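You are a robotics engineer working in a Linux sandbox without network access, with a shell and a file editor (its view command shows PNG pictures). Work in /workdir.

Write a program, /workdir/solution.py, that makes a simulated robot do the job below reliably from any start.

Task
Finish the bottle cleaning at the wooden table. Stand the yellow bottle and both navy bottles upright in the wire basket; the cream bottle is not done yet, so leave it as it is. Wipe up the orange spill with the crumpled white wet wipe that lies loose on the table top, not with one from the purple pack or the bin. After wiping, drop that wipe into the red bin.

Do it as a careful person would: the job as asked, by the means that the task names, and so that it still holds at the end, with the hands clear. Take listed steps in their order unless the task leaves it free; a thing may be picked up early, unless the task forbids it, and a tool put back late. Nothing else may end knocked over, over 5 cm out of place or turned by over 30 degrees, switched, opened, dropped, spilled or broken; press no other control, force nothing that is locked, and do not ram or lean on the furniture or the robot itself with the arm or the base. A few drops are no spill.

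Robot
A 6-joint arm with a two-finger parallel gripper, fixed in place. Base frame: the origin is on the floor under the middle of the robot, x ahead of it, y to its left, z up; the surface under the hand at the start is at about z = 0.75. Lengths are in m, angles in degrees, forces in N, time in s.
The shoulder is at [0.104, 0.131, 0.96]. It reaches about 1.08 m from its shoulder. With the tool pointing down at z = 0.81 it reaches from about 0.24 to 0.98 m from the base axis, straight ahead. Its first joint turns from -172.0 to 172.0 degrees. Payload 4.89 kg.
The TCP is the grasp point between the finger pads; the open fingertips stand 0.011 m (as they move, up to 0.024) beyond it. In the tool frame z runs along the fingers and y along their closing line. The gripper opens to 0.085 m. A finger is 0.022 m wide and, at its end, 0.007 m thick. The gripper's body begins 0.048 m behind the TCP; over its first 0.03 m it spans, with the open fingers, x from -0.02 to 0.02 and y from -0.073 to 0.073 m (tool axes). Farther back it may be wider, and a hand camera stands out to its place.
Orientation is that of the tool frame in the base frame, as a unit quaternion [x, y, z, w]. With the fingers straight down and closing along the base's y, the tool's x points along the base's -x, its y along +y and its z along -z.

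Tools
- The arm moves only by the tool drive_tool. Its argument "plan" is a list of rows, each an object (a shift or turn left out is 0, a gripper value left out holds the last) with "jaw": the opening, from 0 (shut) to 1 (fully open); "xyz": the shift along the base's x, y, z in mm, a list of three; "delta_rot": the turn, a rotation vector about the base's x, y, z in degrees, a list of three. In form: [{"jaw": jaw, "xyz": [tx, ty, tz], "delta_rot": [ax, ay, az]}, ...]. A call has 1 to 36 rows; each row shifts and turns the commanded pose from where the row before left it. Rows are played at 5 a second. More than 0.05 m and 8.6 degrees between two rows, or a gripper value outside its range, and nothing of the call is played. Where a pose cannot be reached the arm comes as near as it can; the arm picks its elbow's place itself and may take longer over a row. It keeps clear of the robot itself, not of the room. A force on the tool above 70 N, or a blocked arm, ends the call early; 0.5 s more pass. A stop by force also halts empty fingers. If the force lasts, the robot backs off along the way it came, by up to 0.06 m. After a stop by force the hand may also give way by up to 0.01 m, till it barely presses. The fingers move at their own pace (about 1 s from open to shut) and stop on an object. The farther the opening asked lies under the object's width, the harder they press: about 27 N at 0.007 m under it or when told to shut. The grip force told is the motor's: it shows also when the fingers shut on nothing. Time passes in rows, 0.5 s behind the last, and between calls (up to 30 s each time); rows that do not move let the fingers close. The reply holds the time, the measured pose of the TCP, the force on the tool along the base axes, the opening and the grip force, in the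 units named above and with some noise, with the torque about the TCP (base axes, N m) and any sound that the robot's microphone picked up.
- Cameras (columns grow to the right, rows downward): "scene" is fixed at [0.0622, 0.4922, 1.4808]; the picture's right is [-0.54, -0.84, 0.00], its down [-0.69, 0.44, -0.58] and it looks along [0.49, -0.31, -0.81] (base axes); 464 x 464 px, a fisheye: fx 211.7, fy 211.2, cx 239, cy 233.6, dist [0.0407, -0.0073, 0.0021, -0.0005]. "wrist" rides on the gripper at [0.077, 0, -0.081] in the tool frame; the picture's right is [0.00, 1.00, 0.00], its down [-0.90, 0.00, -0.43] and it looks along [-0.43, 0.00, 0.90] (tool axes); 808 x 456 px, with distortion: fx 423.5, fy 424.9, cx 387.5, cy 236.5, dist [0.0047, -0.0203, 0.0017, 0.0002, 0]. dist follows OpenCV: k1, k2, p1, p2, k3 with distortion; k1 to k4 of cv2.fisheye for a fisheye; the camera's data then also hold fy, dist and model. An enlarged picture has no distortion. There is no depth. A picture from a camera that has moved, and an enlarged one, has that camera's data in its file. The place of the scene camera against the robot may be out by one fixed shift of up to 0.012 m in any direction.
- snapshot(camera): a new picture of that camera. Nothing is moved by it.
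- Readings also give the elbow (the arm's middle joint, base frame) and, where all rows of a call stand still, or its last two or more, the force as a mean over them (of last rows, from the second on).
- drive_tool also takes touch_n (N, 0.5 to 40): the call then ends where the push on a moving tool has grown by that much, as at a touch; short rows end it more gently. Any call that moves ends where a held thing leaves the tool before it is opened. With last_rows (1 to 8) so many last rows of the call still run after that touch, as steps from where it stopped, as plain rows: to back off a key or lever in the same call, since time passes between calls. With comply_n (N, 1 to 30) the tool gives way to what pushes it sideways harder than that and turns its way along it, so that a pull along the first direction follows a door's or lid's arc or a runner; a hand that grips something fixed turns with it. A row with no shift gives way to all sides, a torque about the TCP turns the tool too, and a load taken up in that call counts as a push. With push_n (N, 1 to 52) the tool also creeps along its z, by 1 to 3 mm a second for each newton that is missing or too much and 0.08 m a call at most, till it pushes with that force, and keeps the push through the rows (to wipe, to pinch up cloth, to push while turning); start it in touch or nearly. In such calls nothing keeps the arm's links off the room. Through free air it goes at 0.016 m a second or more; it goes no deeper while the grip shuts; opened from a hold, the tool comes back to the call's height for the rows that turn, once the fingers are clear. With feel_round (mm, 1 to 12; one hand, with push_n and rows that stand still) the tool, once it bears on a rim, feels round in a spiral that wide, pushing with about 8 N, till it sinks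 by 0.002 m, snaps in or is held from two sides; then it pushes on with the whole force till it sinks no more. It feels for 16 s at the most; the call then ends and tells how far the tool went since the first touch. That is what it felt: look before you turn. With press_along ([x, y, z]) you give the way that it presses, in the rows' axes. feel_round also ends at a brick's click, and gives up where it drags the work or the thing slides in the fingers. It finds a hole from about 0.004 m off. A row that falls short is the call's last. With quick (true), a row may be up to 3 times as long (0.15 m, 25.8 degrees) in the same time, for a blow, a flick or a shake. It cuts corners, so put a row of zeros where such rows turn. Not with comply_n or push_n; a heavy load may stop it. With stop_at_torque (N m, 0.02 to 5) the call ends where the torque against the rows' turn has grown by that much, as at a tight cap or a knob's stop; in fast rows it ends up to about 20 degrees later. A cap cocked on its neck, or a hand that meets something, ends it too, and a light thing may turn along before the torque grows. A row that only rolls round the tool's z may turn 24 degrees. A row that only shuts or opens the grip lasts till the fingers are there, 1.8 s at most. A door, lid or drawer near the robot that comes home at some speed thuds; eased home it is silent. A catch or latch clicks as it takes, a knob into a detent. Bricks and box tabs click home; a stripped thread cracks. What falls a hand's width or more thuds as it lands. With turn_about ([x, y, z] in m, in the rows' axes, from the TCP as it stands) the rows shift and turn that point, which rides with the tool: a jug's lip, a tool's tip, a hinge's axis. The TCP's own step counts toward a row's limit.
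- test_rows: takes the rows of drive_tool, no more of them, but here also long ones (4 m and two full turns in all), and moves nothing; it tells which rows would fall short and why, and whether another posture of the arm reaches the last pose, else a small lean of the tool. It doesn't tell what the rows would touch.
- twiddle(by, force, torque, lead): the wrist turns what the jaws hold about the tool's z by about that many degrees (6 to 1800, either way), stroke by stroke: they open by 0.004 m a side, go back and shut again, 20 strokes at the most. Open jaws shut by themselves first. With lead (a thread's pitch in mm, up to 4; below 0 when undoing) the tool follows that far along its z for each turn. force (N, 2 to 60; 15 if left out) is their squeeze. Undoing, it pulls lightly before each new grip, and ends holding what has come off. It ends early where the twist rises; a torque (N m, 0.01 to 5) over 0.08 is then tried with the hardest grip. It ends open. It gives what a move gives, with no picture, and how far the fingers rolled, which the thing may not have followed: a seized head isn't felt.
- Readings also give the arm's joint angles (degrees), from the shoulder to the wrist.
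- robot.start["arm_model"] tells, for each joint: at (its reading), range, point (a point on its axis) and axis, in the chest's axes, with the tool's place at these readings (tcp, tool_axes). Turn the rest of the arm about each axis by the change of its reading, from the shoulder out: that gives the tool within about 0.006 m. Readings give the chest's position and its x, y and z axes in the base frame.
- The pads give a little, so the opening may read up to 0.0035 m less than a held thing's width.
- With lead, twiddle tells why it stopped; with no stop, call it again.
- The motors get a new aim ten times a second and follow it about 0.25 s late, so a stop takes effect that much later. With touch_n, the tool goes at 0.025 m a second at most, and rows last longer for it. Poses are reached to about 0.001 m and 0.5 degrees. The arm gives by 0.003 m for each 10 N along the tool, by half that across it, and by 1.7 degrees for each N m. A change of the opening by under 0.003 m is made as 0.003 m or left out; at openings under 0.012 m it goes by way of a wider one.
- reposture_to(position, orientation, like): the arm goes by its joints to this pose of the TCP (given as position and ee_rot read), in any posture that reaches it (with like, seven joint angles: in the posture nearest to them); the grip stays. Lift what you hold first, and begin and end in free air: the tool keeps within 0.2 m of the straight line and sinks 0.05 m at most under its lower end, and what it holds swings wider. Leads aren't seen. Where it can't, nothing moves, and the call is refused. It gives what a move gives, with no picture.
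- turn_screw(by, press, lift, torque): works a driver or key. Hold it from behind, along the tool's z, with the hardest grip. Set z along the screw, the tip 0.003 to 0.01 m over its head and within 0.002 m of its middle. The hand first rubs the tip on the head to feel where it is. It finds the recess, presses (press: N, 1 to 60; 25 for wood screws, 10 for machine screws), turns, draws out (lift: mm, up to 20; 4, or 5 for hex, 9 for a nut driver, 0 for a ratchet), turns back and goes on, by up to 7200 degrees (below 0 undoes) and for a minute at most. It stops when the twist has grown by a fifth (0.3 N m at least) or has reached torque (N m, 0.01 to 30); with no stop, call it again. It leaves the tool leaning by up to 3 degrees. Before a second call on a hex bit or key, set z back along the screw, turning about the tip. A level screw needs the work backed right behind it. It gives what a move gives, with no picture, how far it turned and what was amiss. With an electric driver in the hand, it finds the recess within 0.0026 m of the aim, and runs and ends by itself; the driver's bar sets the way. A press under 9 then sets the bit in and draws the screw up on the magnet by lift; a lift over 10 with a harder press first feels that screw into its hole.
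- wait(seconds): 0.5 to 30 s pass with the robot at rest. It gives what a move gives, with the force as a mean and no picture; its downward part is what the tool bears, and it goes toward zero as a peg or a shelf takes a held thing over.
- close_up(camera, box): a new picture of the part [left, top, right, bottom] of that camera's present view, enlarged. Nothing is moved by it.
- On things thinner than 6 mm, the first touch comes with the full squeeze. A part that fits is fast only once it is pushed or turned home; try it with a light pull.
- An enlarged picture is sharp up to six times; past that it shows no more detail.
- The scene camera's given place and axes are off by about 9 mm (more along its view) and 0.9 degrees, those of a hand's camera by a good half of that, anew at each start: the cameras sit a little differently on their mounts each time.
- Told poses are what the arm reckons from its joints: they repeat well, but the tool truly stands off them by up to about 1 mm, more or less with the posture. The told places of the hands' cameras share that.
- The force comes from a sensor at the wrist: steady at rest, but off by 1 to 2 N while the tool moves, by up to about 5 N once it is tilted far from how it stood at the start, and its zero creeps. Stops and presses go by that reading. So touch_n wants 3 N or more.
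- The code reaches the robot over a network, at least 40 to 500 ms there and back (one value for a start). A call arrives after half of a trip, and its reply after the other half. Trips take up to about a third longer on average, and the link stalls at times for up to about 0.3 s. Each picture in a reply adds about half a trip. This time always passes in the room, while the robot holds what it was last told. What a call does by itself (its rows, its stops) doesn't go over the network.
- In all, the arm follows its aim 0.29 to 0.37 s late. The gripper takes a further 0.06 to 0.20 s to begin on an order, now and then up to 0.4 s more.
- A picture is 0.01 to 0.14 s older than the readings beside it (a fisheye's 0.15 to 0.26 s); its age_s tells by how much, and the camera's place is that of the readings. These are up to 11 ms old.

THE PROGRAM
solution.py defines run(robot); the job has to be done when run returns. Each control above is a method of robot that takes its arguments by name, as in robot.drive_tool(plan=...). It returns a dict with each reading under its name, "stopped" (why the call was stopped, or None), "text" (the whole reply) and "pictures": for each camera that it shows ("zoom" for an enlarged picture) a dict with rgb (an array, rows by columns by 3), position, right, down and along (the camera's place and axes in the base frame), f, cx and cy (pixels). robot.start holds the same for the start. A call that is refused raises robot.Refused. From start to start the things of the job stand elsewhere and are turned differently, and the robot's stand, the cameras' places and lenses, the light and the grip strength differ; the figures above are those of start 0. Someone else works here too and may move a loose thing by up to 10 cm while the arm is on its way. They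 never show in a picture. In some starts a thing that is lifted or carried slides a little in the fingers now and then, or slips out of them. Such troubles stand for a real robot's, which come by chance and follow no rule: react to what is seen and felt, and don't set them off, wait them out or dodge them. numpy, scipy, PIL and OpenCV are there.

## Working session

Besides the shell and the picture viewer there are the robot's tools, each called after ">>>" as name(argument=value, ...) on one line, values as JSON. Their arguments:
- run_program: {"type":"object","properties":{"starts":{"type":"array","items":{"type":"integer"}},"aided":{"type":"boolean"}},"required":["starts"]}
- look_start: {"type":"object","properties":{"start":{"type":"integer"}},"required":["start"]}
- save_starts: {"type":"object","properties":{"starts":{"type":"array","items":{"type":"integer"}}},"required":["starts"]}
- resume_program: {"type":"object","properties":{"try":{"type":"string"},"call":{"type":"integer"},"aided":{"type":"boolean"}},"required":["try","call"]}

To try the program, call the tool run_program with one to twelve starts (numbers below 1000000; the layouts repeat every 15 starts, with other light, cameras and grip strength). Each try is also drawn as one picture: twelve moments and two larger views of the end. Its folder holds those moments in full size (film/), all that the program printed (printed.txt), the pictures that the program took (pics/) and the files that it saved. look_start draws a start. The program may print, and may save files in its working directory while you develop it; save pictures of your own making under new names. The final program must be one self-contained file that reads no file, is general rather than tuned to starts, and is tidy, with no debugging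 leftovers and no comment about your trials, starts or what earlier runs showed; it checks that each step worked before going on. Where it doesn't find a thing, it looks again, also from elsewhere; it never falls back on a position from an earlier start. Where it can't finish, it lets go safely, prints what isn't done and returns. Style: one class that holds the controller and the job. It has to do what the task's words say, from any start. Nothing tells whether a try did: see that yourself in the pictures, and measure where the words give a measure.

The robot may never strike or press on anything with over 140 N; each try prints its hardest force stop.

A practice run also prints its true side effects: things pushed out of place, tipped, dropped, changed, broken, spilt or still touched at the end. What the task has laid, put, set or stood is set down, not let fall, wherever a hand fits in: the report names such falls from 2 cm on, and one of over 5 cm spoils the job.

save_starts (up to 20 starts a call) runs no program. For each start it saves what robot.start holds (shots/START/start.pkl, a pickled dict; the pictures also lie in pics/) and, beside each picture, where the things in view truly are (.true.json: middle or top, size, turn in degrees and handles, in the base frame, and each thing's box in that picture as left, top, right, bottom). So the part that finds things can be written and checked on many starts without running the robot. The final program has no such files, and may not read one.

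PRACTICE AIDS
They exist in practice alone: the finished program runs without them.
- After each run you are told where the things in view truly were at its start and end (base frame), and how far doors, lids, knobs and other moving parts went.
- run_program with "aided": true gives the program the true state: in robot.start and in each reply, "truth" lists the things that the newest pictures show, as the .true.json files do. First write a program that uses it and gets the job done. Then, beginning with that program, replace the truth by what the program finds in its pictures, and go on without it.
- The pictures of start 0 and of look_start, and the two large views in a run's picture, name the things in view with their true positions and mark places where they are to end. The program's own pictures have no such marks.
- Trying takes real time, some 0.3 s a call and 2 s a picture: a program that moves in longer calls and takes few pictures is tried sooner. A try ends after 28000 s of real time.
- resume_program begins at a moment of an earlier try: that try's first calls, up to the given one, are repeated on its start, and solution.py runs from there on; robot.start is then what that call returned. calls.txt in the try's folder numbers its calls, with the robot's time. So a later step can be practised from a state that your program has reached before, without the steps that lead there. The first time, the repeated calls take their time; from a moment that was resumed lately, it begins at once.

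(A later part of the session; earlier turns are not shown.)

```bash
cd /workdir; wc -l src/*.py; cat src/a_head.py src/b_geo.py
```

```text
   18 src/a_head.py
  133 src/b_geo.py
  176 src/c_view.py
  241 src/d_bottles.py
  227 src/e_things.py
  212 src/f_plan.py
  502 src/g_job.py
 1509 total
"""Stand the yellow and navy bottles in the wire basket, wipe up the spill, and bin the wipe.

A pose of the hand is (x, y, z, heading, lean): the fingers lean from straight down toward the heading, and the
jaws always close along a level line. Lengths are in m, angles in degrees. All things are found with the wrist camera.
"""
from collections import namedtuple
from itertools import combinations, product
from types import SimpleNamespace

import cv2
import numpy as np
from scipy import ndimage, optimize
from scipy.spatial.transform import Rotation

UP = np.array([0.0, 0.0, 1.0])
TABLE_Z = 0.75
FULL_OPENING = 0.085


# ---------------------------------------------------------------- the arm and the room round it

SHOULDER = np.array([0.06, 0.0, 0.96])
UPPER_ARM, FOREARM, SIDE_STEP, WRIST_LINK, HAND_LENGTH = 0.425, 0.392, 0.134, 0.1, 0.242
JOINT_LOW = np.array([-150, -45, 14, -55, 22, -168])
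JOINT_HIGH = np.array([150, 105, 145, 260, 158, 168])

# Spheres (x, y, z, radius) in the tool frame that cover the gripper's body and its camera.
HAND_BODY = np.array([(0, 0, z, 0.041) for z in np.arange(-0.11, -0.28, -0.025)] +
                     [(0.084, 0, -0.1, 0.024), (0.058, 0, -0.117, 0.012), (-0.04, 0, -0.094, 0.022),
                      (-0.04, 0, -0.114, 0.022), (0, -0.018, -0.074, 0.026), (0, 0.018, -0.074, 0.026)])

# An obstacle on the table: a rounded rectangle up to a height, narrower toward its foot by the flare, solid or hollow.
Block = namedtuple("Block", "x y yaw half_x half_y corner top flare hollow")


def heading(angle):
    """The level unit vector at an angle from the base's x."""
    radians = np.radians(angle)
    return np.stack([np.cos(radians), np.sin(radians), np.zeros_like(radians)], -1)


def bearing(vector):
    return float(np.degrees(np.arctan2(vector[1], vector[0])))


def wrap(angle, period=360.0):
    return (angle + period / 2) % period - period / 2


def tool_axes(pose):
    """The tool's axes at one pose or many, as columns."""
    pose = np.asarray(pose, float)
    ahead, side = heading(pose[..., 3]), heading(pose[..., 3] + 90)
    lean = np.radians(pose[..., 4:5])
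    z = ahead * np.sin(lean) - UP * np.cos(lean)
    return np.stack([np.cross(side, z), side, z], -1)


def shifted(pose, shift):
    """One pose or many, shifted in the base frame."""
    pose = np.array(pose, float)
    pose[..., :3] += shift
    return pose


def solve_arm(poses):
    """The joint angles at poses, and the centres and radii of spheres that cover the arm there."""
    axes = tool_axes(poses)
    wrist = poses[:, :3] - HAND_LENGTH * axes[..., 2] - SHOULDER
    out = np.sqrt(np.maximum(wrist[:, 0] ** 2 + wrist[:, 1] ** 2 - SIDE_STEP ** 2, 1e-6))
    q1 = np.degrees(np.arctan2(wrist[:, 1], wrist[:, 0]) - np.arctan2(SIDE_STEP, out))
    ahead, side = heading(q1), heading(q1 + 90)
    link = np.cross(axes[..., 2], side)
    link /= np.linalg.norm(link, axis=1, keepdims=True) + 1e-9
    link_out = (link * ahead).sum(1)
    r, h = out - WRIST_LINK * link_out, wrist[:, 2] - WRIST_LINK * link[:, 2]
    q3 = np.arccos(np.clip((r * r + h * h - UPPER_ARM ** 2 - FOREARM ** 2) / (2 * UPPER_ARM * FOREARM), -1, 1))
    q2 = np.arctan2(r, h) - np.arctan2(FOREARM * np.sin(q3), UPPER_ARM + FOREARM * np.cos(q3))
    q4 = q2 + q3 + np.arctan2(link[:, 2], link_out)
    q5 = np.arccos((side * axes[..., 2]).sum(1))
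    q6 = np.arctan2((axes[..., 1] * link).sum(1), -(axes[..., 0] * link).sum(1))
    joints = np.column_stack([q1, np.degrees(np.column_stack([q2, q3, q4, q5, q6]))])
    elbow = SHOULDER + UPPER_ARM * (ahead * np.sin(q2)[:, None] + UP * np.cos(q2)[:, None])
    wrist = wrist + SHOULDER
    knee = wrist - WRIST_LINK * link
    fore_end = knee - SIDE_STEP * side
    chain = [(SHOULDER + 0.138 * side, elbow + 0.138 * side, 8, 0.062), (elbow, fore_end, 9, 0.055),
             (fore_end - 0.01 * side, knee + 0.02 * side, 4, 0.05), (knee - 0.02 * link, wrist, 4, 0.048)]
    centres = [a[:, None] + (b - a)[:, None] * np.linspace(0, 1, n)[:, None] for a, b, n, _ in chain]
    return joints, np.concatenate(centres, 1), np.concatenate([[radius] * n for _, _, n, radius in chain])


def unwound(poses):
    """The poses with each heading taken in the turn that the last joint can reach."""
    poses = np.array(poses, float).reshape(-1, 5)
    joints = solve_arm(poses)[0]
    reachable = joints[:, 0] - joints[:, 5]
    poses[:, 3] = reachable + wrap(poses[:, 3] - reachable)
    return poses


def tip_length(opening):
    """How far the fingertips stand beyond the TCP."""
    return np.interp(opening, [0, 0.02, 0.043, 0.068, 0.085], [0.024, 0.0238, 0.022, 0.0165, 0.011])


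def hand_spheres(opening):
    """Spheres in the tool frame that cover the whole hand at an opening."""
    tip, half = tip_length(opening), opening / 2
    balls = list(HAND_BODY)
    for s in (-1, 1):
        balls += [(x, s * (half + 0.006), tip - z, 0.007) for x in (-0.006, 0.006) for z in (0.005, 0.016, 0.027)]
        balls += [(0, s * (half + 0.017), tip - 0.05, 0.019), (0, s * (0.52 * half + 0.037), tip - 0.07, 0.02),
                  (0, s * (0.2 * half + 0.046), tip - 0.095, 0.02)]
    return np.array(balls)


def outline_distance(points, block):
    """How far points lie outside a block's outline, seen from above."""
    rel = points[..., :2] - (block.x, block.y)
    c, s = np.cos(np.radians(block.yaw)), np.sin(np.radians(block.yaw))
    u = np.abs(rel[..., 0] * c + rel[..., 1] * s) - block.half_x + block.corner
    v = np.abs(rel[..., 1] * c - rel[..., 0] * s) - block.half_y + block.corner
    return np.hypot(np.maximum(u, 0), np.maximum(v, 0)) + np.minimum(np.maximum(u, v), 0) - block.corner


def block_distance(points, block):
    above = points[..., 2] - block.top
    aside = outline_distance(points, block) + block.flare * np.maximum(-above, 0)
    if block.hollow:
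        aside = np.abs(aside) - 0.004
    return np.hypot(np.maximum(aside, 0), np.maximum(above, 0)) + np.minimum(np.maximum(aside, above), 0)


def clearance(poses, hand, blocks, walls, floor):
    """Per pose, the least gap of the robot to blocks and walls and of the hand to a floor; -1 where out of reach."""
    joints, arm, radii = solve_arm(poses)
    balls = poses[:, None, :3] + hand[:, :3] @ tool_axes(poses).transpose(0, 2, 1)
    points = np.concatenate([balls, arm], 1)
    room = np.ones(points.shape[:2])
    for normal, offset in walls:
        room = np.minimum(room, offset - points @ normal)
    for block in blocks:
        room = np.minimum(room, block_distance(points, block))
    room = np.minimum(room, np.concatenate([balls[..., 2] - floor, arm[..., 2] - TABLE_Z], 1))
    gaps = (room - np.r_[hand[:, 3], radii]).min(1)
    to_upper_arm = np.linalg.norm(balls[:, :10, None] - arm[:, None, :8], axis=-1).min((1, 2))
    to_column = np.linalg.norm(balls[..., :2] - SHOULDER[:2], axis=-1).min(1)
    reached = ((joints > JOINT_LOW) & (joints < JOINT_HIGH)).all(1) & (to_upper_arm > 0.14) & (to_column > 0.16)
    return np.where(reached, gaps, -1.0)
```

```bash
cd /workdir; cat src/c_view.py src/d_bottles.py
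```

```text
# ---------------------------------------------------------------- pictures

WOOD_REDNESS = 0.29


def mounted(view, mount):
    """The view with its camera shifted and turned by the error of its mount."""
    place = view.told_place + view.told_axes @ mount[:3]
    axes = view.told_axes @ Rotation.from_rotvec(mount[3:]).as_matrix()
    return SimpleNamespace(**{**vars(view), "place": place, "axes": axes})


def project(view, points):
    """Pixels of points of the base frame; not a number for those behind the camera."""
    local = (points - view.place) @ view.axes
    depth = np.where(local[..., 2] > 0.01, local[..., 2], np.nan)
    x, y = local[..., 0] / depth, local[..., 1] / depth
    k1, k2, p1, p2, k3 = view.dist
    r2 = np.minimum(x * x + y * y, 2.0)
    gain = 1 + r2 * (k1 + r2 * (k2 + r2 * k3))
    u = x * gain + 2 * p1 * x * y + p2 * (r2 + 2 * x * x)
    v = y * gain + 2 * p2 * x * y + p1 * (r2 + 2 * y * y)
    return np.clip(np.stack([u, v], -1) * view.lens[[0, 1], [0, 1]] + view.lens[:2, 2], -4000, 4000)


def on_level(view, pixels, z):
    """Where the rays of pixels meet the height z."""
    flat = cv2.undistortPoints(np.asarray(pixels, float).reshape(-1, 1, 2), view.lens, view.dist).reshape(-1, 2)
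    rays = np.column_stack([flat, np.ones(len(flat))]) @ view.axes.T
    return view.place + rays * (z - view.place[2]) / np.minimum(rays[:, 2:], -1e-3)


def sample(view, image, points):
    """An image's values at a 2-D array of points; zero outside the picture."""
    pixels = np.nan_to_num(project(view, points), nan=-9).astype(np.float32)
    return cv2.remap(np.asarray(image, np.float32), pixels[..., 0], pixels[..., 1], cv2.INTER_LINEAR)


def level_grid(x0, x1, y0, y1, step, z=TABLE_Z):
    return np.stack(np.broadcast_arrays(np.arange(x0, x1, step)[:, None], np.arange(y0, y1, step), z), -1)


def disc(radius):
    return cv2.getStructuringElement(cv2.MORPH_ELLIPSE, (2 * radius + 1, 2 * radius + 1))


def grown(mask, radius):
    """A mask grown by so many pixels, or shrunk if they are negative."""
    change = cv2.dilate if radius > 0 else cv2.erode
    return change(mask.astype(np.uint8), disc(abs(radius))) > 0


def convex_cover(mask):
    """The convex hulls of a mask's larger parts."""
    cover = np.zeros(mask.shape, np.uint8)
    for contour in cv2.findContours(grown(grown(mask, -2), 7).astype(np.uint8), cv2.RETR_EXTERNAL, cv2.CHAIN_APPROX_SIMPLE)[0]:
        cv2.fillConvexPoly(cover, cv2.convexHull(contour), 1)
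    return grown(cover, -5)


def draw_solid(canvas, rings, origin=(0, 0)):
    """Fill the outline of a solid that is given by the pixels of its successive cross-sections."""
    for pair in np.concatenate([rings[:-1], rings[1:]], 1):
        fixed = np.round((pair[np.isfinite(pair[:, 0])] - origin) * 16).astype(np.int32)
        if len(fixed) > 2:
            cv2.fillConvexPoly(canvas, cv2.convexHull(fixed), 1, cv2.LINE_8, 4)
    return canvas


def silhouette(view, rings):
    return draw_solid(np.zeros(view.level.shape, np.uint8), project(view, rings)) > 0


def finger_mask(view, pose, opening, margin):
    """The pixels that the fingers may cover."""
    tip, half = tip_length(opening), opening / 2
    sections = [(0.011, half, half + 0.007, tip + margin), (0.011, half, half + 0.014, tip - 0.008),
                (0.011, half, half + 0.015, tip - 0.038), (0.017, half - 0.002, half + 0.031, tip - 0.048),
                (0.018, half - 0.015, half + 0.032, tip - 0.07)]
    finger = np.array([[(sx * (x + margin), y, z) for sx in (-1, 1) for y in (inner - margin, outer + margin)]
                       for x, inner, outer, z in sections])
    left, right = (silhouette(view, pose[:3] + (finger * (1, side, 1)) @ tool_axes(pose).T) for side in (-1, 1))
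    return left | right


def colour_logs(picture):
    return np.log(cv2.GaussianBlur(picture["rgb"].astype(np.float32), (0, 0), 0.9) + 6)


def colour_cast(picture):
    """The tint of light and camera, as logarithms of red, green and blue, judged by the wood in a picture."""
    logs = colour_logs(picture)
    red, blue = logs[..., 0] - logs[..., 1], logs[..., 2] - logs[..., 1]
    wood = (blue < -0.3) & (red > 0.1) & (red < 0.6)
    warmth = np.median(red[wood & (blue <= np.median(blue[wood]))]) - WOOD_REDNESS if wood.any() else 0.0
    return np.array([warmth, 0, -0.8 * warmth], np.float32)


def make_view(picture, pose, opening, cast, mount):
    """A wrist picture with its camera model and its colours as logarithms: brightness, red and blue over green."""
    logs = colour_logs(picture) - cast
    lens = np.array([[picture["f"], 0, picture["cx"]], [0, picture["fy"], picture["cy"]], [0, 0, 1.0]])
    view = SimpleNamespace(
        told_place=np.array(picture["position"]), lens=lens, dist=np.array(picture["dist"], float),
        told_axes=np.column_stack([picture["right"], picture["down"], picture["along"]]),
        level=logs[..., 1].copy(), red=logs[..., 0] - logs[..., 1], blue=logs[..., 2] - logs[..., 1])
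    view.pose, view.opening, view.colours = pose, opening, colour_masks(view.level, view.red, view.blue)
    return with_mount(view, mount)


def with_mount(view, mount):
    """The view seen through a calibrated mount, or else with a wide berth round the fingers."""
    view = mounted(view, np.zeros(6) if mount is None else mount)
    view.free = ~finger_mask(view, view.pose, view.opening, 0.006 if mount is None else 0.002)
    return view


def colour_masks(level, red, blue):
    return {
        "navy": (blue + red > 0.24) & (blue > -0.08) & (level + 0.5 * blue < 4.15) & (red > -0.12) & (red < 0.5),
        "yellow": (blue < -0.95) & (red < 0.5) & (level > 3.2),
        "cream": (blue < -0.12) & (blue > -0.75) & (red < 0.1 - 0.13 * blue) & (red > -0.02) & (level > 4.1),
        "purple": (blue > 0.33) & (level + 0.5 * blue > 4.15) & (np.abs(red) < 0.1),
        "red": red > 0.62,
        "wood": (blue < -0.2) & (blue > -0.95) & (red > 0.1 - 0.13 * blue) & (red < 0.55),
    }


def table_matches(views):
    """Patches of wood grain seen in two views: (view, view, pixel, pixel, weights of the match)."""
    step, half, search = 0.002, 15, 9
    grid = level_grid(0.1, 1.2, -0.85, 0.75, step)
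    grain, valid = [], []
    for view in views:
        wood = sample(view, view.colours["wood"] & view.free, grid)
        level = sample(view, view.level, grid)
        grain.append(cv2.GaussianBlur(level, (0, 0), 0.8) - cv2.GaussianBlur(level, (0, 0), 4.0))
        valid.append(cv2.blur(wood, (2 * half + 11, 2 * half + 11)) > 0.985)
    matches, edge = [], half + search
    for a, b in combinations(range(len(views)), 2):
        for i, j in np.argwhere((valid[a] & valid[b])[edge:-edge:half, edge:-edge:half]) * half + edge:
            fit = cv2.matchTemplate(grain[b][i - edge:i + edge + 1, j - edge:j + edge + 1],
                                    grain[a][i - half:i + half + 1, j - half:j + half + 1], cv2.TM_CCOEFF_NORMED)
            r, c = np.unravel_index(fit.argmax(), fit.shape)
            if fit[r, c] < 0.55 or not (0 < r < 2 * search and 0 < c < 2 * search):
                continue
            p = fit[r - 1:r + 2, c - 1:c + 2].astype(float)
            twist = (p[0, 2] + p[2, 0] - p[0, 0] - p[2, 2]) / 4
            bend = np.array([[2 * p[1, 1] - p[0, 1] - p[2, 1], twist], [twist, 2 * p[1, 1] - p[1, 0] - p[1, 2]]])
            if np.linalg.eigvalsh(bend)[0] > 0.005:
                shift = np.linalg.solve(bend, [(p[2, 1] - p[0, 1]) / 2, (p[1, 2] - p[1, 0]) / 2]) + (r - search, c - search)
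                there = grid[i, j] + np.r_[shift * step, 0]
                matches.append((a, b, project(views[a], grid[i, j]), project(views[b], there), np.linalg.cholesky(bend)))
    return matches


def calibrate_mount(views):
    """The error of the camera's mount (shift, turn) that makes the table's grain agree between views."""
    matches = table_matches(views)
    if len(matches) < 25:
        return None
    first, second, first_pixel, second_pixel, weight = map(np.array, zip(*matches))
    which, pixels = np.r_[first, second], np.vstack([first_pixel, second_pixel])
    spread = np.array([0.004] * 3 + [0.008] * 3)

    def misfit(scaled):
        points = np.zeros((len(which), 3))
        for k in np.unique(which):
            points[which == k] = on_level(mounted(views[k], scaled * spread), pixels[which == k], TABLE_Z)
        apart = (points[:len(first)] - points[len(first):])[:, :2]
        return np.r_[np.einsum("ni,nij->nj", apart, weight).ravel() / 0.0004, scaled]

    rough = optimize.least_squares(misfit, np.zeros(6), loss="soft_l1").x
    return optimize.least_squares(misfit, rough, loss="cauchy").x * spread


# ---------------------------------------------------------------- finding the bottles

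# Cross-sections of the bottles from foot to lid: height, half width, half thickness.
PROFILES = {
    "navy": np.array([[0, 0.029, 0.017], [0.02, 0.0305, 0.019], [0.102, 0.0305, 0.0193], [0.12, 0.0268, 0.018],
                      [0.143, 0.0178, 0.0146], [0.172, 0.0176, 0.0146]]),
    "yellow": np.array([[0, 0.0335, 0.0175], [0.012, 0.0347, 0.0187], [0.08, 0.032, 0.017], [0.135, 0.0322, 0.0148],
                        [0.16, 0.0325, 0.014]]),
    "cream": np.array([[0, 0.032, 0.0185], [0.025, 0.035, 0.0205], [0.075, 0.031, 0.019], [0.105, 0.035, 0.0205],
                       [0.134, 0.032, 0.0185]]),
}
BOTTLE_COUNTS = {"navy": 2, "yellow": 1, "cream": 1}

# A bottle: the middle of its foot and its axes (columns: wide way, thin way, foot to lid).
Bottle = namedtuple("Bottle", "kind foot axes")


def standing(kind, x, y, yaw):
    return Bottle(kind, np.array([x, y, TABLE_Z]), np.column_stack([heading(yaw), heading(yaw + 90), UP]))


def middle_of(bottle):
    return bottle.foot + bottle.axes[:, 2] * PROFILES[bottle.kind][-1, 0] / 2


def tilt_of(bottle):
    return float(np.degrees(np.arccos(np.clip(bottle.axes[2, 2], -1, 1))))


def is_upright(bottle):
    return tilt_of(bottle) < 1


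OVAL = np.sign(heading(np.arange(20) * 18.0)) * np.abs(heading(np.arange(20) * 18.0)) ** 0.9


def bottle_rings(bottle, swell=0.0):
    profile = PROFILES[bottle.kind] + (0, swell, swell)
    profile[[0, -1], 0] += (-swell, swell)
    rings = OVAL * profile[:, None, [1, 2, 0]] + UP * profile[:, None, :1]
    return bottle.foot + rings @ bottle.axes.T


def bottle_evidence(view, kind, others=(), waste_bin=None):
    """Per pixel: 1 for the bottle's colour, -1 for background, 0 where gloss or another thing may hide the bottle."""
    own = grown(grown(view.colours[kind], 2), -2)
    hiding = np.zeros_like(own)
    for colour in {"navy", "yellow", "cream", "red"} - {kind}:
        hiding |= view.colours[colour]
    evidence = np.where(own, 1.0, np.where(grown(grown(hiding, -2), 4), 0.0, -1.0)).astype(np.float32)
    if kind == "yellow":
        evidence[convex_cover(own) & ~own] = 0
    for other in others:
        covered = silhouette(view, bottle_rings(other, 0.002))
        evidence[covered & (own if other.kind == kind else ~own)] = 0
    if waste_bin is not None:
        evidence[silhouette(view, block_rings(waste_bin, waste_bin.top - 0.01))] = 0
    return evidence * view.free


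def overlap(view, evidence, bottle):
    """The pixels of a bottle's outline that speak for it and against it. Its glossy lid never speaks against."""
    rings = project(view, bottle_rings(bottle))
    if np.isnan(rings).any():
        return 0.0, 0.0
    low = np.maximum(np.floor(rings.min((0, 1))).astype(int), 0)
    high = np.ceil(rings.max((0, 1))).astype(int) + 1
    patch = evidence[low[1]:max(high[1], 0), low[0]:max(high[0], 0)]
    if patch.size == 0:
        return 0.0, 0.0
    canvas = draw_solid(np.zeros(patch.shape, np.uint8), rings, low)
    pro = np.maximum(patch, 0)[canvas > 0].sum()
    lid = bottle.foot + bottle.axes[:, 2] * PROFILES[bottle.kind][-1, 0]
    if (view.place - lid) @ bottle.axes[:, 2] > 0:
        cv2.fillConvexPoly(canvas, np.round((rings[-1] - low) * 16).astype(np.int32), 0, cv2.LINE_8, 4)
    return float(pro), float(-np.minimum(patch, 0)[canvas > 0].sum())


def tally(views, evidence, bottle):
    """Per view, the areas for and against a bottle, in square metres at the bottle's distance."""
    middle = middle_of(bottle)
    return np.array([np.array(overlap(view, layer, bottle)) * (np.linalg.norm(middle - view.place) / view.lens[0, 0]) ** 2
                     for view, layer in zip(views, evidence)])


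def climb(score, start, steps, halvings):
    """A local maximum by compass search: the best parameters and their score."""
    best, steps = np.array(start, float), np.diag(steps).astype(float)
    top = score(best)
    for _ in range(halvings):
        for _ in range(12):
            origin = best
            for step in steps:
                for trial in (best + step, best - step):
                    value = score(trial)
                    if value > top:
                        best, top = trial, value
                        break
            if best is origin:
                break
            trial = 2 * best - origin
            value = score(trial)
            if value > top:
                best, top = trial, value
        steps /= 2
    return best, top


def cover(views, evidence, bottle):
    """How well a bottle covers its colour in the views."""
    return sum(np.linalg.norm(middle_of(bottle) - view.place) * np.subtract(*overlap(view, layer, bottle))
               for view, layer in zip(views, evidence))


def fit_bottle(views, evidence, build, starts, steps):
    """The bottle built from parameters that covers its colour best, sought from several starts."""
    def score(parameters):
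        return cover(views, evidence, build(*parameters))

    rough = max((climb(score, start, steps, 2) for start in starts), key=lambda result: result[1])
    return build(*climb(score, rough[0], np.divide(steps, 3), 4)[0])


def fit_standing(views, evidence, kind, x, y):
    return fit_bottle(views, evidence, lambda *p: standing(kind, *p), [(x, y, yaw) for yaw in (0, 60, 120)],
                      (0.008, 0.008, 20))


def displaced(bottle, shift, turn):
    """A bottle shifted, turned about its middle by a rotation vector in its own axes, and let down on the table."""
    axes = bottle.axes @ Rotation.from_rotvec(turn, degrees=True).as_matrix()
    moved = Bottle(bottle.kind, middle_of(bottle) + shift - axes[:, 2] * PROFILES[bottle.kind][-1, 0] / 2, axes)
    return moved._replace(foot=moved.foot + UP * (TABLE_Z + 0.002 - bottle_rings(moved)[..., 2].min()))


def fit_fallen(views, evidence, guess):
    """A bottle that rests in any attitude, sought from a guess."""
    return fit_bottle(views, evidence, lambda x, y, *turn: displaced(guess, (x, y, 0), turn),
                      [(0, 0, 0, 0, spin) for spin in (0, 60, 120)], (0.01, 0.01, 10, 10, 20))


def fallen_guesses(views, evidence, kind, x, y):
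    """The few attitudes and places near (x, y) in which a fallen bottle lies best along its colour."""
    places = level_grid(x - 0.09, x + 0.1, y - 0.09, y + 0.1, 0.012, 0.0).reshape(-1, 1, 3)
    heights = np.linspace(0.005, PROFILES[kind][-1, 0] - 0.005, 7)[:, None]
    guesses = []
    for tilt in (25, 45, 65, 90):
        poses = [displaced(standing(kind, 0, 0, yaw), 0, (tilt, 0, 0)) for yaw in range(0, 360, 15)]
        points = (places + np.vstack([pose.foot + heights * pose.axes[:, 2] for pose in poses]))
        votes = sum(sample(view, cv2.blur(layer, (15, 15)), points) for view, layer in zip(views, evidence))
        place, pose = divmod(votes.reshape(-1, len(heights)).sum(1).argmax(), len(poses))
        guesses += [displaced(poses[pose], places[place, 0], (0, flip, 0)) for flip in (0, 180)]
    return sorted(guesses, key=lambda guess: -cover(views, evidence, guess))[:4]


def likeliest(views, evidence, upright, guesses):
    """An upright bottle, unless a fallen one that is sought from the guesses explains the views clearly better."""
    fits = [fit_fallen(views, evidence, guess) for guess in guesses]
    fallen = max(fits, key=lambda fit: cover(views, evidence, fit))
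    if tilt_of(fallen) < 8:
        upright = max(upright, fit_standing(views, evidence, fallen.kind, *middle_of(fallen)[:2]),
                      key=lambda fit: cover(views, evidence, fit))
    elif cover(views, evidence, fallen) > 1.05 * cover(views, evidence, upright):
        return right_way_round(views, fallen)
    return upright


def right_way_round(views, bottle):
    """A fallen yellow bottle, turned end for end if the dark seam of its collar shows at its foot."""
    if bottle.kind != "yellow" or tilt_of(bottle) < 45:
        return bottle
    ends = middle_of(bottle) + UP * 0.013 + np.outer((-1, 1), np.linspace(0.046, 0.07, 49))[..., None] * bottle.axes[:, 2]
    seams = [cv2.morphologyEx(sample(view, view.level, ends), cv2.MORPH_BLACKHAT, np.ones((1, 11), np.uint8))
             for view in views if sample(view, view.free, ends).min() > 0.99]
    foot, collar = sum((seam[:, 5:-5].max(1) for seam in seams), np.zeros(2))
    return displaced(bottle, 0, (0, 180, 0)) if foot > collar else bottle


def search_bottle(views, evidence, kind, allowed):
    """The best supported bottle of a kind over the allowed points of a grid, standing or fallen; else None."""
    grid, mask = allowed
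    height = PROFILES[kind][-1, 0]

    def peak(heights, blur):
        votes = sum(np.maximum(sample(view, layer, grid + UP * z), -0.7)
                    for view, layer in zip(views, evidence) for z in heights)
        return grid.reshape(-1, 3)[np.where(mask, cv2.GaussianBlur(votes, (0, 0), blur), -np.inf).argmax(), :2]

    if sum((layer > 0).sum() for layer in evidence) < 200:
        return None
    upright = fit_standing(views, evidence, kind, *peak(np.linspace(0.02, height - 0.03, 6), 1.0))
    best = likeliest(views, evidence, upright, fallen_guesses(views, evidence, kind, *peak([0.02, 0.04], 2.0)))
    return best if support(views, evidence, best) > (0.55 if kind == "cream" else 0.7) else None


def support(views, evidence, bottle):
    """The share of a bottle's visible outline that shows its colour; zero unless two views show it."""
    areas = tally(views, evidence, bottle)
    return areas[:, 0].sum() / areas.sum() if (areas[:, 0] > 0.001).sum() >= 2 else 0.0


def refit(views, bottle, others, waste_bin):
    """A bottle fitted anew from where it is thought to be, and its support."""
    evidence = [bottle_evidence(view, bottle.kind, others, waste_bin) for view in views]
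    upright = fit_standing(views, evidence, bottle.kind, *middle_of(bottle)[:2])
    bottle = likeliest(views, evidence, upright, [bottle])
    return bottle, support(views, evidence, bottle)


def find_bottles(views, table, waste_bin, earlier):
    """The bottles that the views show on the table, sought first where they were seen earlier."""
    allowed = table.grid[::2, ::2], grown(table.top, 5)[::2, ::2]
    fits = [refit(views, bottle, earlier[:k] + earlier[k + 1:], waste_bin) for k, bottle in enumerate(earlier)]
    found = [bottle for bottle, share in fits if share > 0.88]
    kept = len(found)
    for kind, count in BOTTLE_COUNTS.items():
        for _ in range(count - sum(bottle.kind == kind for bottle in found)):
            evidence = [bottle_evidence(view, kind, found, waste_bin) for view in views]
            bottle = search_bottle(views, evidence, kind, allowed)
            if bottle is None:
                break
            found.append(bottle)
    for k in range(kept, len(found)):
        found[k] = refit(views, found[k], found[:k] + found[k + 1:], waste_bin)[0]
    return found


def bottle_blocks(bottle):
    """The room that a bottle takes, as obstacles."""
    profile = PROFILES[bottle.kind]
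    (height, cap_x, cap_y), (_, half_x, half_y) = profile[-1], profile.max(0)
    if is_upright(bottle):
        x, y, yaw = *bottle.foot[:2], bearing(bottle.axes[:, 0])
        shoulder = profile[profile[:, 1] > 0.8 * half_x, 0].max() + 0.008
        return [Block(x, y, yaw, half_x, half_y, half_y, TABLE_Z + shoulder, 0, False),
                Block(x, y, yaw, cap_x, cap_y + 0.003, cap_y, TABLE_Z + height + 0.006, 0, False)]
    rings = bottle_rings(bottle).reshape(-1, 3)
    (x, y), size, yaw = cv2.minAreaRect(rings[:, :2].astype(np.float32))
    return [Block(x, y, yaw, size[0] / 2, size[1] / 2, 0.008, rings[:, 2].max(), 0, False)]
```

```bash
cd /workdir; cat src/f_plan.py
```

```text
# ---------------------------------------------------------------- planning

CAMERA = np.array([0.077, 0.0, -0.081])
SIGHT = np.array([-0.334, 0.0, 0.943])
GRIP_HEIGHTS = {"navy": 0.162, "yellow": 0.137}

# Grips on a standing bottle: the closing direction from its wide way, how far off its middle, and a cost.
# The tab and hinge of a lid lie the thin way, which matters on the small navy lids.
CLOSINGS = {
    "navy": [(skew, 0.0, 0.014 * (abs(skew) / 60) ** 3) for skew in range(-90, 90, 10)],
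    "yellow": [(90 + skew, off, 0.0004 * abs(skew) + 0.3 * off) for skew in range(-24, 25, 8) for off in (0, 0.01, 0.018)] +
              [(0, 0.0, 0.016)],
}


def eased(start, goal, step=0.04, turn=7.5):
    """The rows of a straight move that starts and ends slowly."""
    way = goal - start
    count = int(max(np.linalg.norm(way[:3]) / step, np.hypot(way[3], way[4]) / turn)) + 4
    speeds = np.minimum(np.minimum(np.arange(1, count + 1), np.arange(count, 0, -1)), 3)
    return start + way * (np.cumsum(speeds) / speeds.sum())[:, None]


def steady(start, goal, step):
    """The rows of a straight move at an even pace."""
    return np.linspace(start, goal, int(np.linalg.norm(goal[:3] - start[:3]) / step) + 2)[1:]


def leg_gaps(gaps, starts, ends, count=6):
    """The least gap along each of several straight legs."""
    return gaps(np.linspace(starts, ends, count).reshape(-1, 5)).reshape(count, -1).min(0)


def route_cost(gaps, risks, route):
    """The length of a route, with tolls for its risks and for passing close to things; infinite if it is blocked."""
    ways = np.diff(route, axis=0)
    lengths = np.maximum(np.linalg.norm(ways[:, :3], axis=1), np.hypot(ways[:, 3], ways[:, 4]) * 0.004)
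    poses = np.vstack([np.linspace(a, b, int(length / 0.015) + 2) for a, b, length in zip(route, route[1:], lengths)])
    gap = gaps(poses)
    if gap.min() < min(0.005, gap[0] - 0.002, gap[-1] - 0.002) or gap[1:].min() == -1:
        return np.inf
    tolls = 8 * np.maximum(0.035 - gap, 0) + (risks(poses) if risks else 0)
    return lengths.sum() + 0.08 * len(lengths) + tolls.sum()


def raised(pose, z, inward=0.0):
    """A pose lifted to a height at least, and drawn toward the robot."""
    return shifted(pose, UP * max(z - pose[2], 0) - heading(bearing(pose[:3] - SHOULDER)) * inward)


def high_routes(start, goal):
    """Routes that go over the top."""
    for z, inward in product(max(start[2], goal[2]) + np.array([0.01, 0.05, 0.12, 0.2]), (0.0, 0.07)):
        first, last = raised(start, z, inward), raised(goal, z)
        yield from ([start, first, goal], [start, last, goal], [start, first, last, goal],
                    [start, raised(start, start[2] + 0.06, inward), last, goal])


def low_routes(start, goal):
    """Routes that keep to the start's height and climb only near the goal."""
    inward = bearing(SHOULDER - start[:3])
    sidesteps = [[]] + [[shifted(start, heading(inward + turn) * 0.14)] for turn in range(-90, 91, 45)]
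    for sidestep, reach, turn in product(sidesteps, (0.2, 0.27), range(-90, 91, 30)):
        near = shifted(goal, heading(bearing(start - goal) + turn) * reach + UP * (start[2] + 0.01 - goal[2]))
        yield [start, *sidestep, near, raised(near, goal[2]), goal]


def detour(start, goal, chance, keep_lean):
    """A route by way of a random place above the middle of the table."""
    via = start + (goal - start) * chance.uniform(0, 1, 5)
    via[:3] = chance.uniform((0.35, -0.4, 1.0), (0.8, 0.3, 1.35))
    via[4] *= 1 if keep_lean else chance.uniform(0, 1)
    middle = [via] if chance.random() < 0.6 else [np.r_[via[:3], end[3], via[4]] for end in (start, goal)]
    first = raised(start, start[2] + chance.uniform(0, 0.2), chance.uniform(0, 0.1))
    last = raised(goal, goal[2] + chance.uniform(0, 0.15), chance.uniform(0, 0.05))
    return [start] + [first] * (chance.random() < 0.6) + middle + [last] * (chance.random() < 0.6) + [goal]


def plan_route(gaps, risks, start, goal):
    """The poses of the cheapest clear route to a goal; else None. With risks, a load is carried."""
    routes = [[start, goal]]
    if risks or gaps(np.linspace(start, goal, 60)).min() < 0.03:
        routes += [*high_routes(start, goal), *(low_routes(start, goal) if risks else ())]
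    costs = [route_cost(gaps, risks, np.array(route)) for route in routes]
    chance = np.random.default_rng(0)
    while len(routes) < 400 and min(costs) > len(routes) / 14:
        routes.append(detour(start, goal, chance, risks is not None))
        costs.append(route_cost(gaps, risks, np.array(routes[-1])))
    return routes[int(np.argmin(costs))][1:] if np.isfinite(min(costs)) else None


def viewpoints(target, distance, sight, aside):
    """Poses that show a target so far aside in the picture, and how far each is from the wanted distance and sight."""
    turn, lean, stretch = np.array(list(product(range(-180, 180, 15), range(-40, 41, 10), (1, 1.15, 1.35, 1.6, 2)))).T
    poses = np.column_stack([np.zeros((len(turn), 3)), turn, lean])
    axes = tool_axes(poses)
    rays = axes @ (SIGHT + (0, aside, 0)) / np.hypot(1, aside)
    poses[:, :3] = target - rays * (distance * stretch)[:, None] - axes @ CAMERA
    return unwound(poses), 2 * np.arccos(np.clip(rays @ sight, -1, 1)) + 1.5 * (stretch - 1)


def sight_line(toward, slant):
    """The direction toward a bearing, slanted from straight down."""
    return tool_axes([0, 0, 0, toward, slant])[:, 2]


def gripped(bottle, pose):
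    """A bottle in the frame of the tool."""
    axes = tool_axes(pose)
    return Bottle(bottle.kind, (bottle.foot - pose[:3]) @ axes, axes.T @ bottle.axes)


def carried(held, pose):
    """A bottle that is given in the frame of the tool, in the base frame."""
    axes = tool_axes(pose)
    return Bottle(held.kind, pose[:3] + axes @ held.foot, axes @ held.axes)


def bottle_spheres(bottle):
    profile = PROFILES[bottle.kind]
    heights = np.linspace(0.012, profile[-1, 0] - 0.012, 7)
    wide, thin = (np.interp(heights, profile[:, 0], profile[:, k]) for k in (1, 2))
    centres = [np.column_stack([side * (wide - thin), 0 * heights, heights]) for side in (-1, 1)]
    return np.column_stack([bottle.foot + np.vstack(centres) @ bottle.axes.T, np.tile(thin + 0.002, 2)])


def backed_off(poses, rise=0.06):
    """Poses drawn back along the fingers until they are higher by so much."""
    fingers = tool_axes(poses)[..., 2]
    return shifted(poses, fingers * rise / fingers[..., 2:])


def grasp_options(bottle):
    """Ways to grip a bottle: the pose, the pose to come in from, the width to be held, the opening and a cost."""
    profile, axis = PROFILES[bottle.kind], bottle.axes[:, 2]
    if tilt_of(bottle) < 12:
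        ways = [(GRIP_HEIGHTS[bottle.kind], off * np.sign(lean), bearing(bottle.axes[:, 0]) + skew + side, lean,
                 cost + 0.00015 * abs(lean) + 0.00005 * lean)
                for (skew, off, cost), side, lean in product(CLOSINGS[bottle.kind], (-90, 90), range(-50, 51, 10))]
    else:
        heights = [0.05, 0.075, 0.1, 0.125] + [GRIP_HEIGHTS[bottle.kind]] * (tilt_of(bottle) < 55)
        ways = [(height, 0, bearing(-axis) + 90 - 90 * side, side * lean,
                 0.0002 * abs(tilt_of(bottle) / 2 - lean) + 0.15 * abs(height - 0.1) * (tilt_of(bottle) >= 55))
                for height, side, lean in product(heights, (-1, 1), range(-45, 56, 5))]
    height, off, turn, lean, cost = np.array(ways).T
    poses = np.column_stack([np.zeros((len(ways), 3)), turn, lean])
    axes = tool_axes(poses)
    sections = np.column_stack([np.interp(height, profile[:, 0], profile[:, k]) for k in (1, 2)])
    width = 2 * np.linalg.norm(sections * (axes[..., 1] @ bottle.axes[:, :2]), axis=1)
    pad = tip_length(width)[:, None] - 0.019
    poses[:, :3] = bottle.foot + axis * height[:, None] - heading(turn) * off[:, None] - axes[..., 2] * pad
    fingertip = poses[:, 2] + axes[:, 2, 2] * tip_length(width) - np.abs(axes[:, 2, 0]) * 0.011
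    poses[:, 2] += np.maximum(TABLE_Z + 0.009 - fingertip, 0)
    poses = unwound(poses)
    entries = backed_off(poses, 0.06 if tilt_of(bottle) < 12 else 0.09)
    spheres = bottle_spheres(bottle)
    centres = poses[:, None, :3] + HAND_BODY[:, :3] @ axes.transpose(0, 2, 1)
    apart = np.linalg.norm(centres[:, :, None] - spheres[:, :3], axis=-1) - HAND_BODY[:, 3:] - spheres[:, 3]
    return [SimpleNamespace(pose=poses[k], entry=entries[k], width=width[k], cost=cost[k] + 0.4 * (0.03 - spare),
                            opening=min(np.ceil((width[k] + spare) / 0.004) * 0.004, FULL_OPENING))
            for k in np.flatnonzero(apart.min((1, 2)) > 0) for spare in (0.03, 0.013)]


def upright_lean(held):
    """The lean of the hand at which a held bottle is upright."""
    return float(np.degrees(np.arctan2(-held.axes[0, 2], -held.axes[2, 2])))


def settled(bottle):
    """A bottle as it comes to rest on the table when it is let go."""
    if tilt_of(bottle) > 45:
        return displaced(bottle, 0, np.zeros(3))
    return standing(bottle.kind, *middle_of(bottle)[:2], bearing(bottle.axes[:, 0]))


def resting_poses(held, lean, spots):
    """For every spot and heading, the pose at which a held bottle rests with its middle over the spot."""
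    poses = []
    for turn in range(-180, 180, 15):
        bottle = carried(held, np.array([0, 0, 0, turn, lean]))
        base = np.r_[middle_of(bottle)[:2], bottle_rings(bottle)[..., 2].min()]
        poses += [np.r_[spot - base, turn, lean] for spot in spots]
    return unwound(poses)


def basket_spots(basket):
    """Places on the basket's floor, and how much each is in the way of further bottles."""
    along, across = np.array(list(product((-0.08, -0.055, -0.025, 0, 0.025, 0.055, 0.08), (-0.04, -0.02, 0, 0.02, 0.04)))).T
    spots = (basket.x, basket.y, TABLE_Z + 0.005) + along[:, None] * heading(basket.yaw) + across[:, None] * heading(basket.yaw + 90)
    return spots, 0.1 * (0.09 - np.hypot(along, across))


def pinch_place(wipe):
    """Where to pinch the wipe with these points, and the heading of its length there."""
    def near(centre, radius):
        return wipe[np.linalg.norm(wipe - centre, axis=1) < radius]

    middle = near(wipe[np.linalg.norm(wipe - wipe.mean(0), axis=1).argmin()], 0.03).mean(0)
    return middle, bearing(np.linalg.eigh(np.cov(near(middle, 0.055)[:, :2].T))[1][:, 1])


def raster(spill, toward, margin, spacing):
    """The corners of to-and-fro strokes along a heading that cover a spill's points with a margin."""
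    along, across = spill @ heading(toward), spill @ heading(toward + 90)
    low, high = across.min() - margin, across.max() + margin
    corners = []
    for count, lane in enumerate(np.linspace(low, high, int((high - low) / spacing) + 2)):
        part = along[np.abs(across - lane) < margin + spacing]
        ends = (part.min() - margin, part.max() + margin) if len(part) else ()
        corners += [end * heading(toward) + lane * heading(toward + 90) for end in ends[::1 if count % 2 else -1]]
    return np.array(corners)
```

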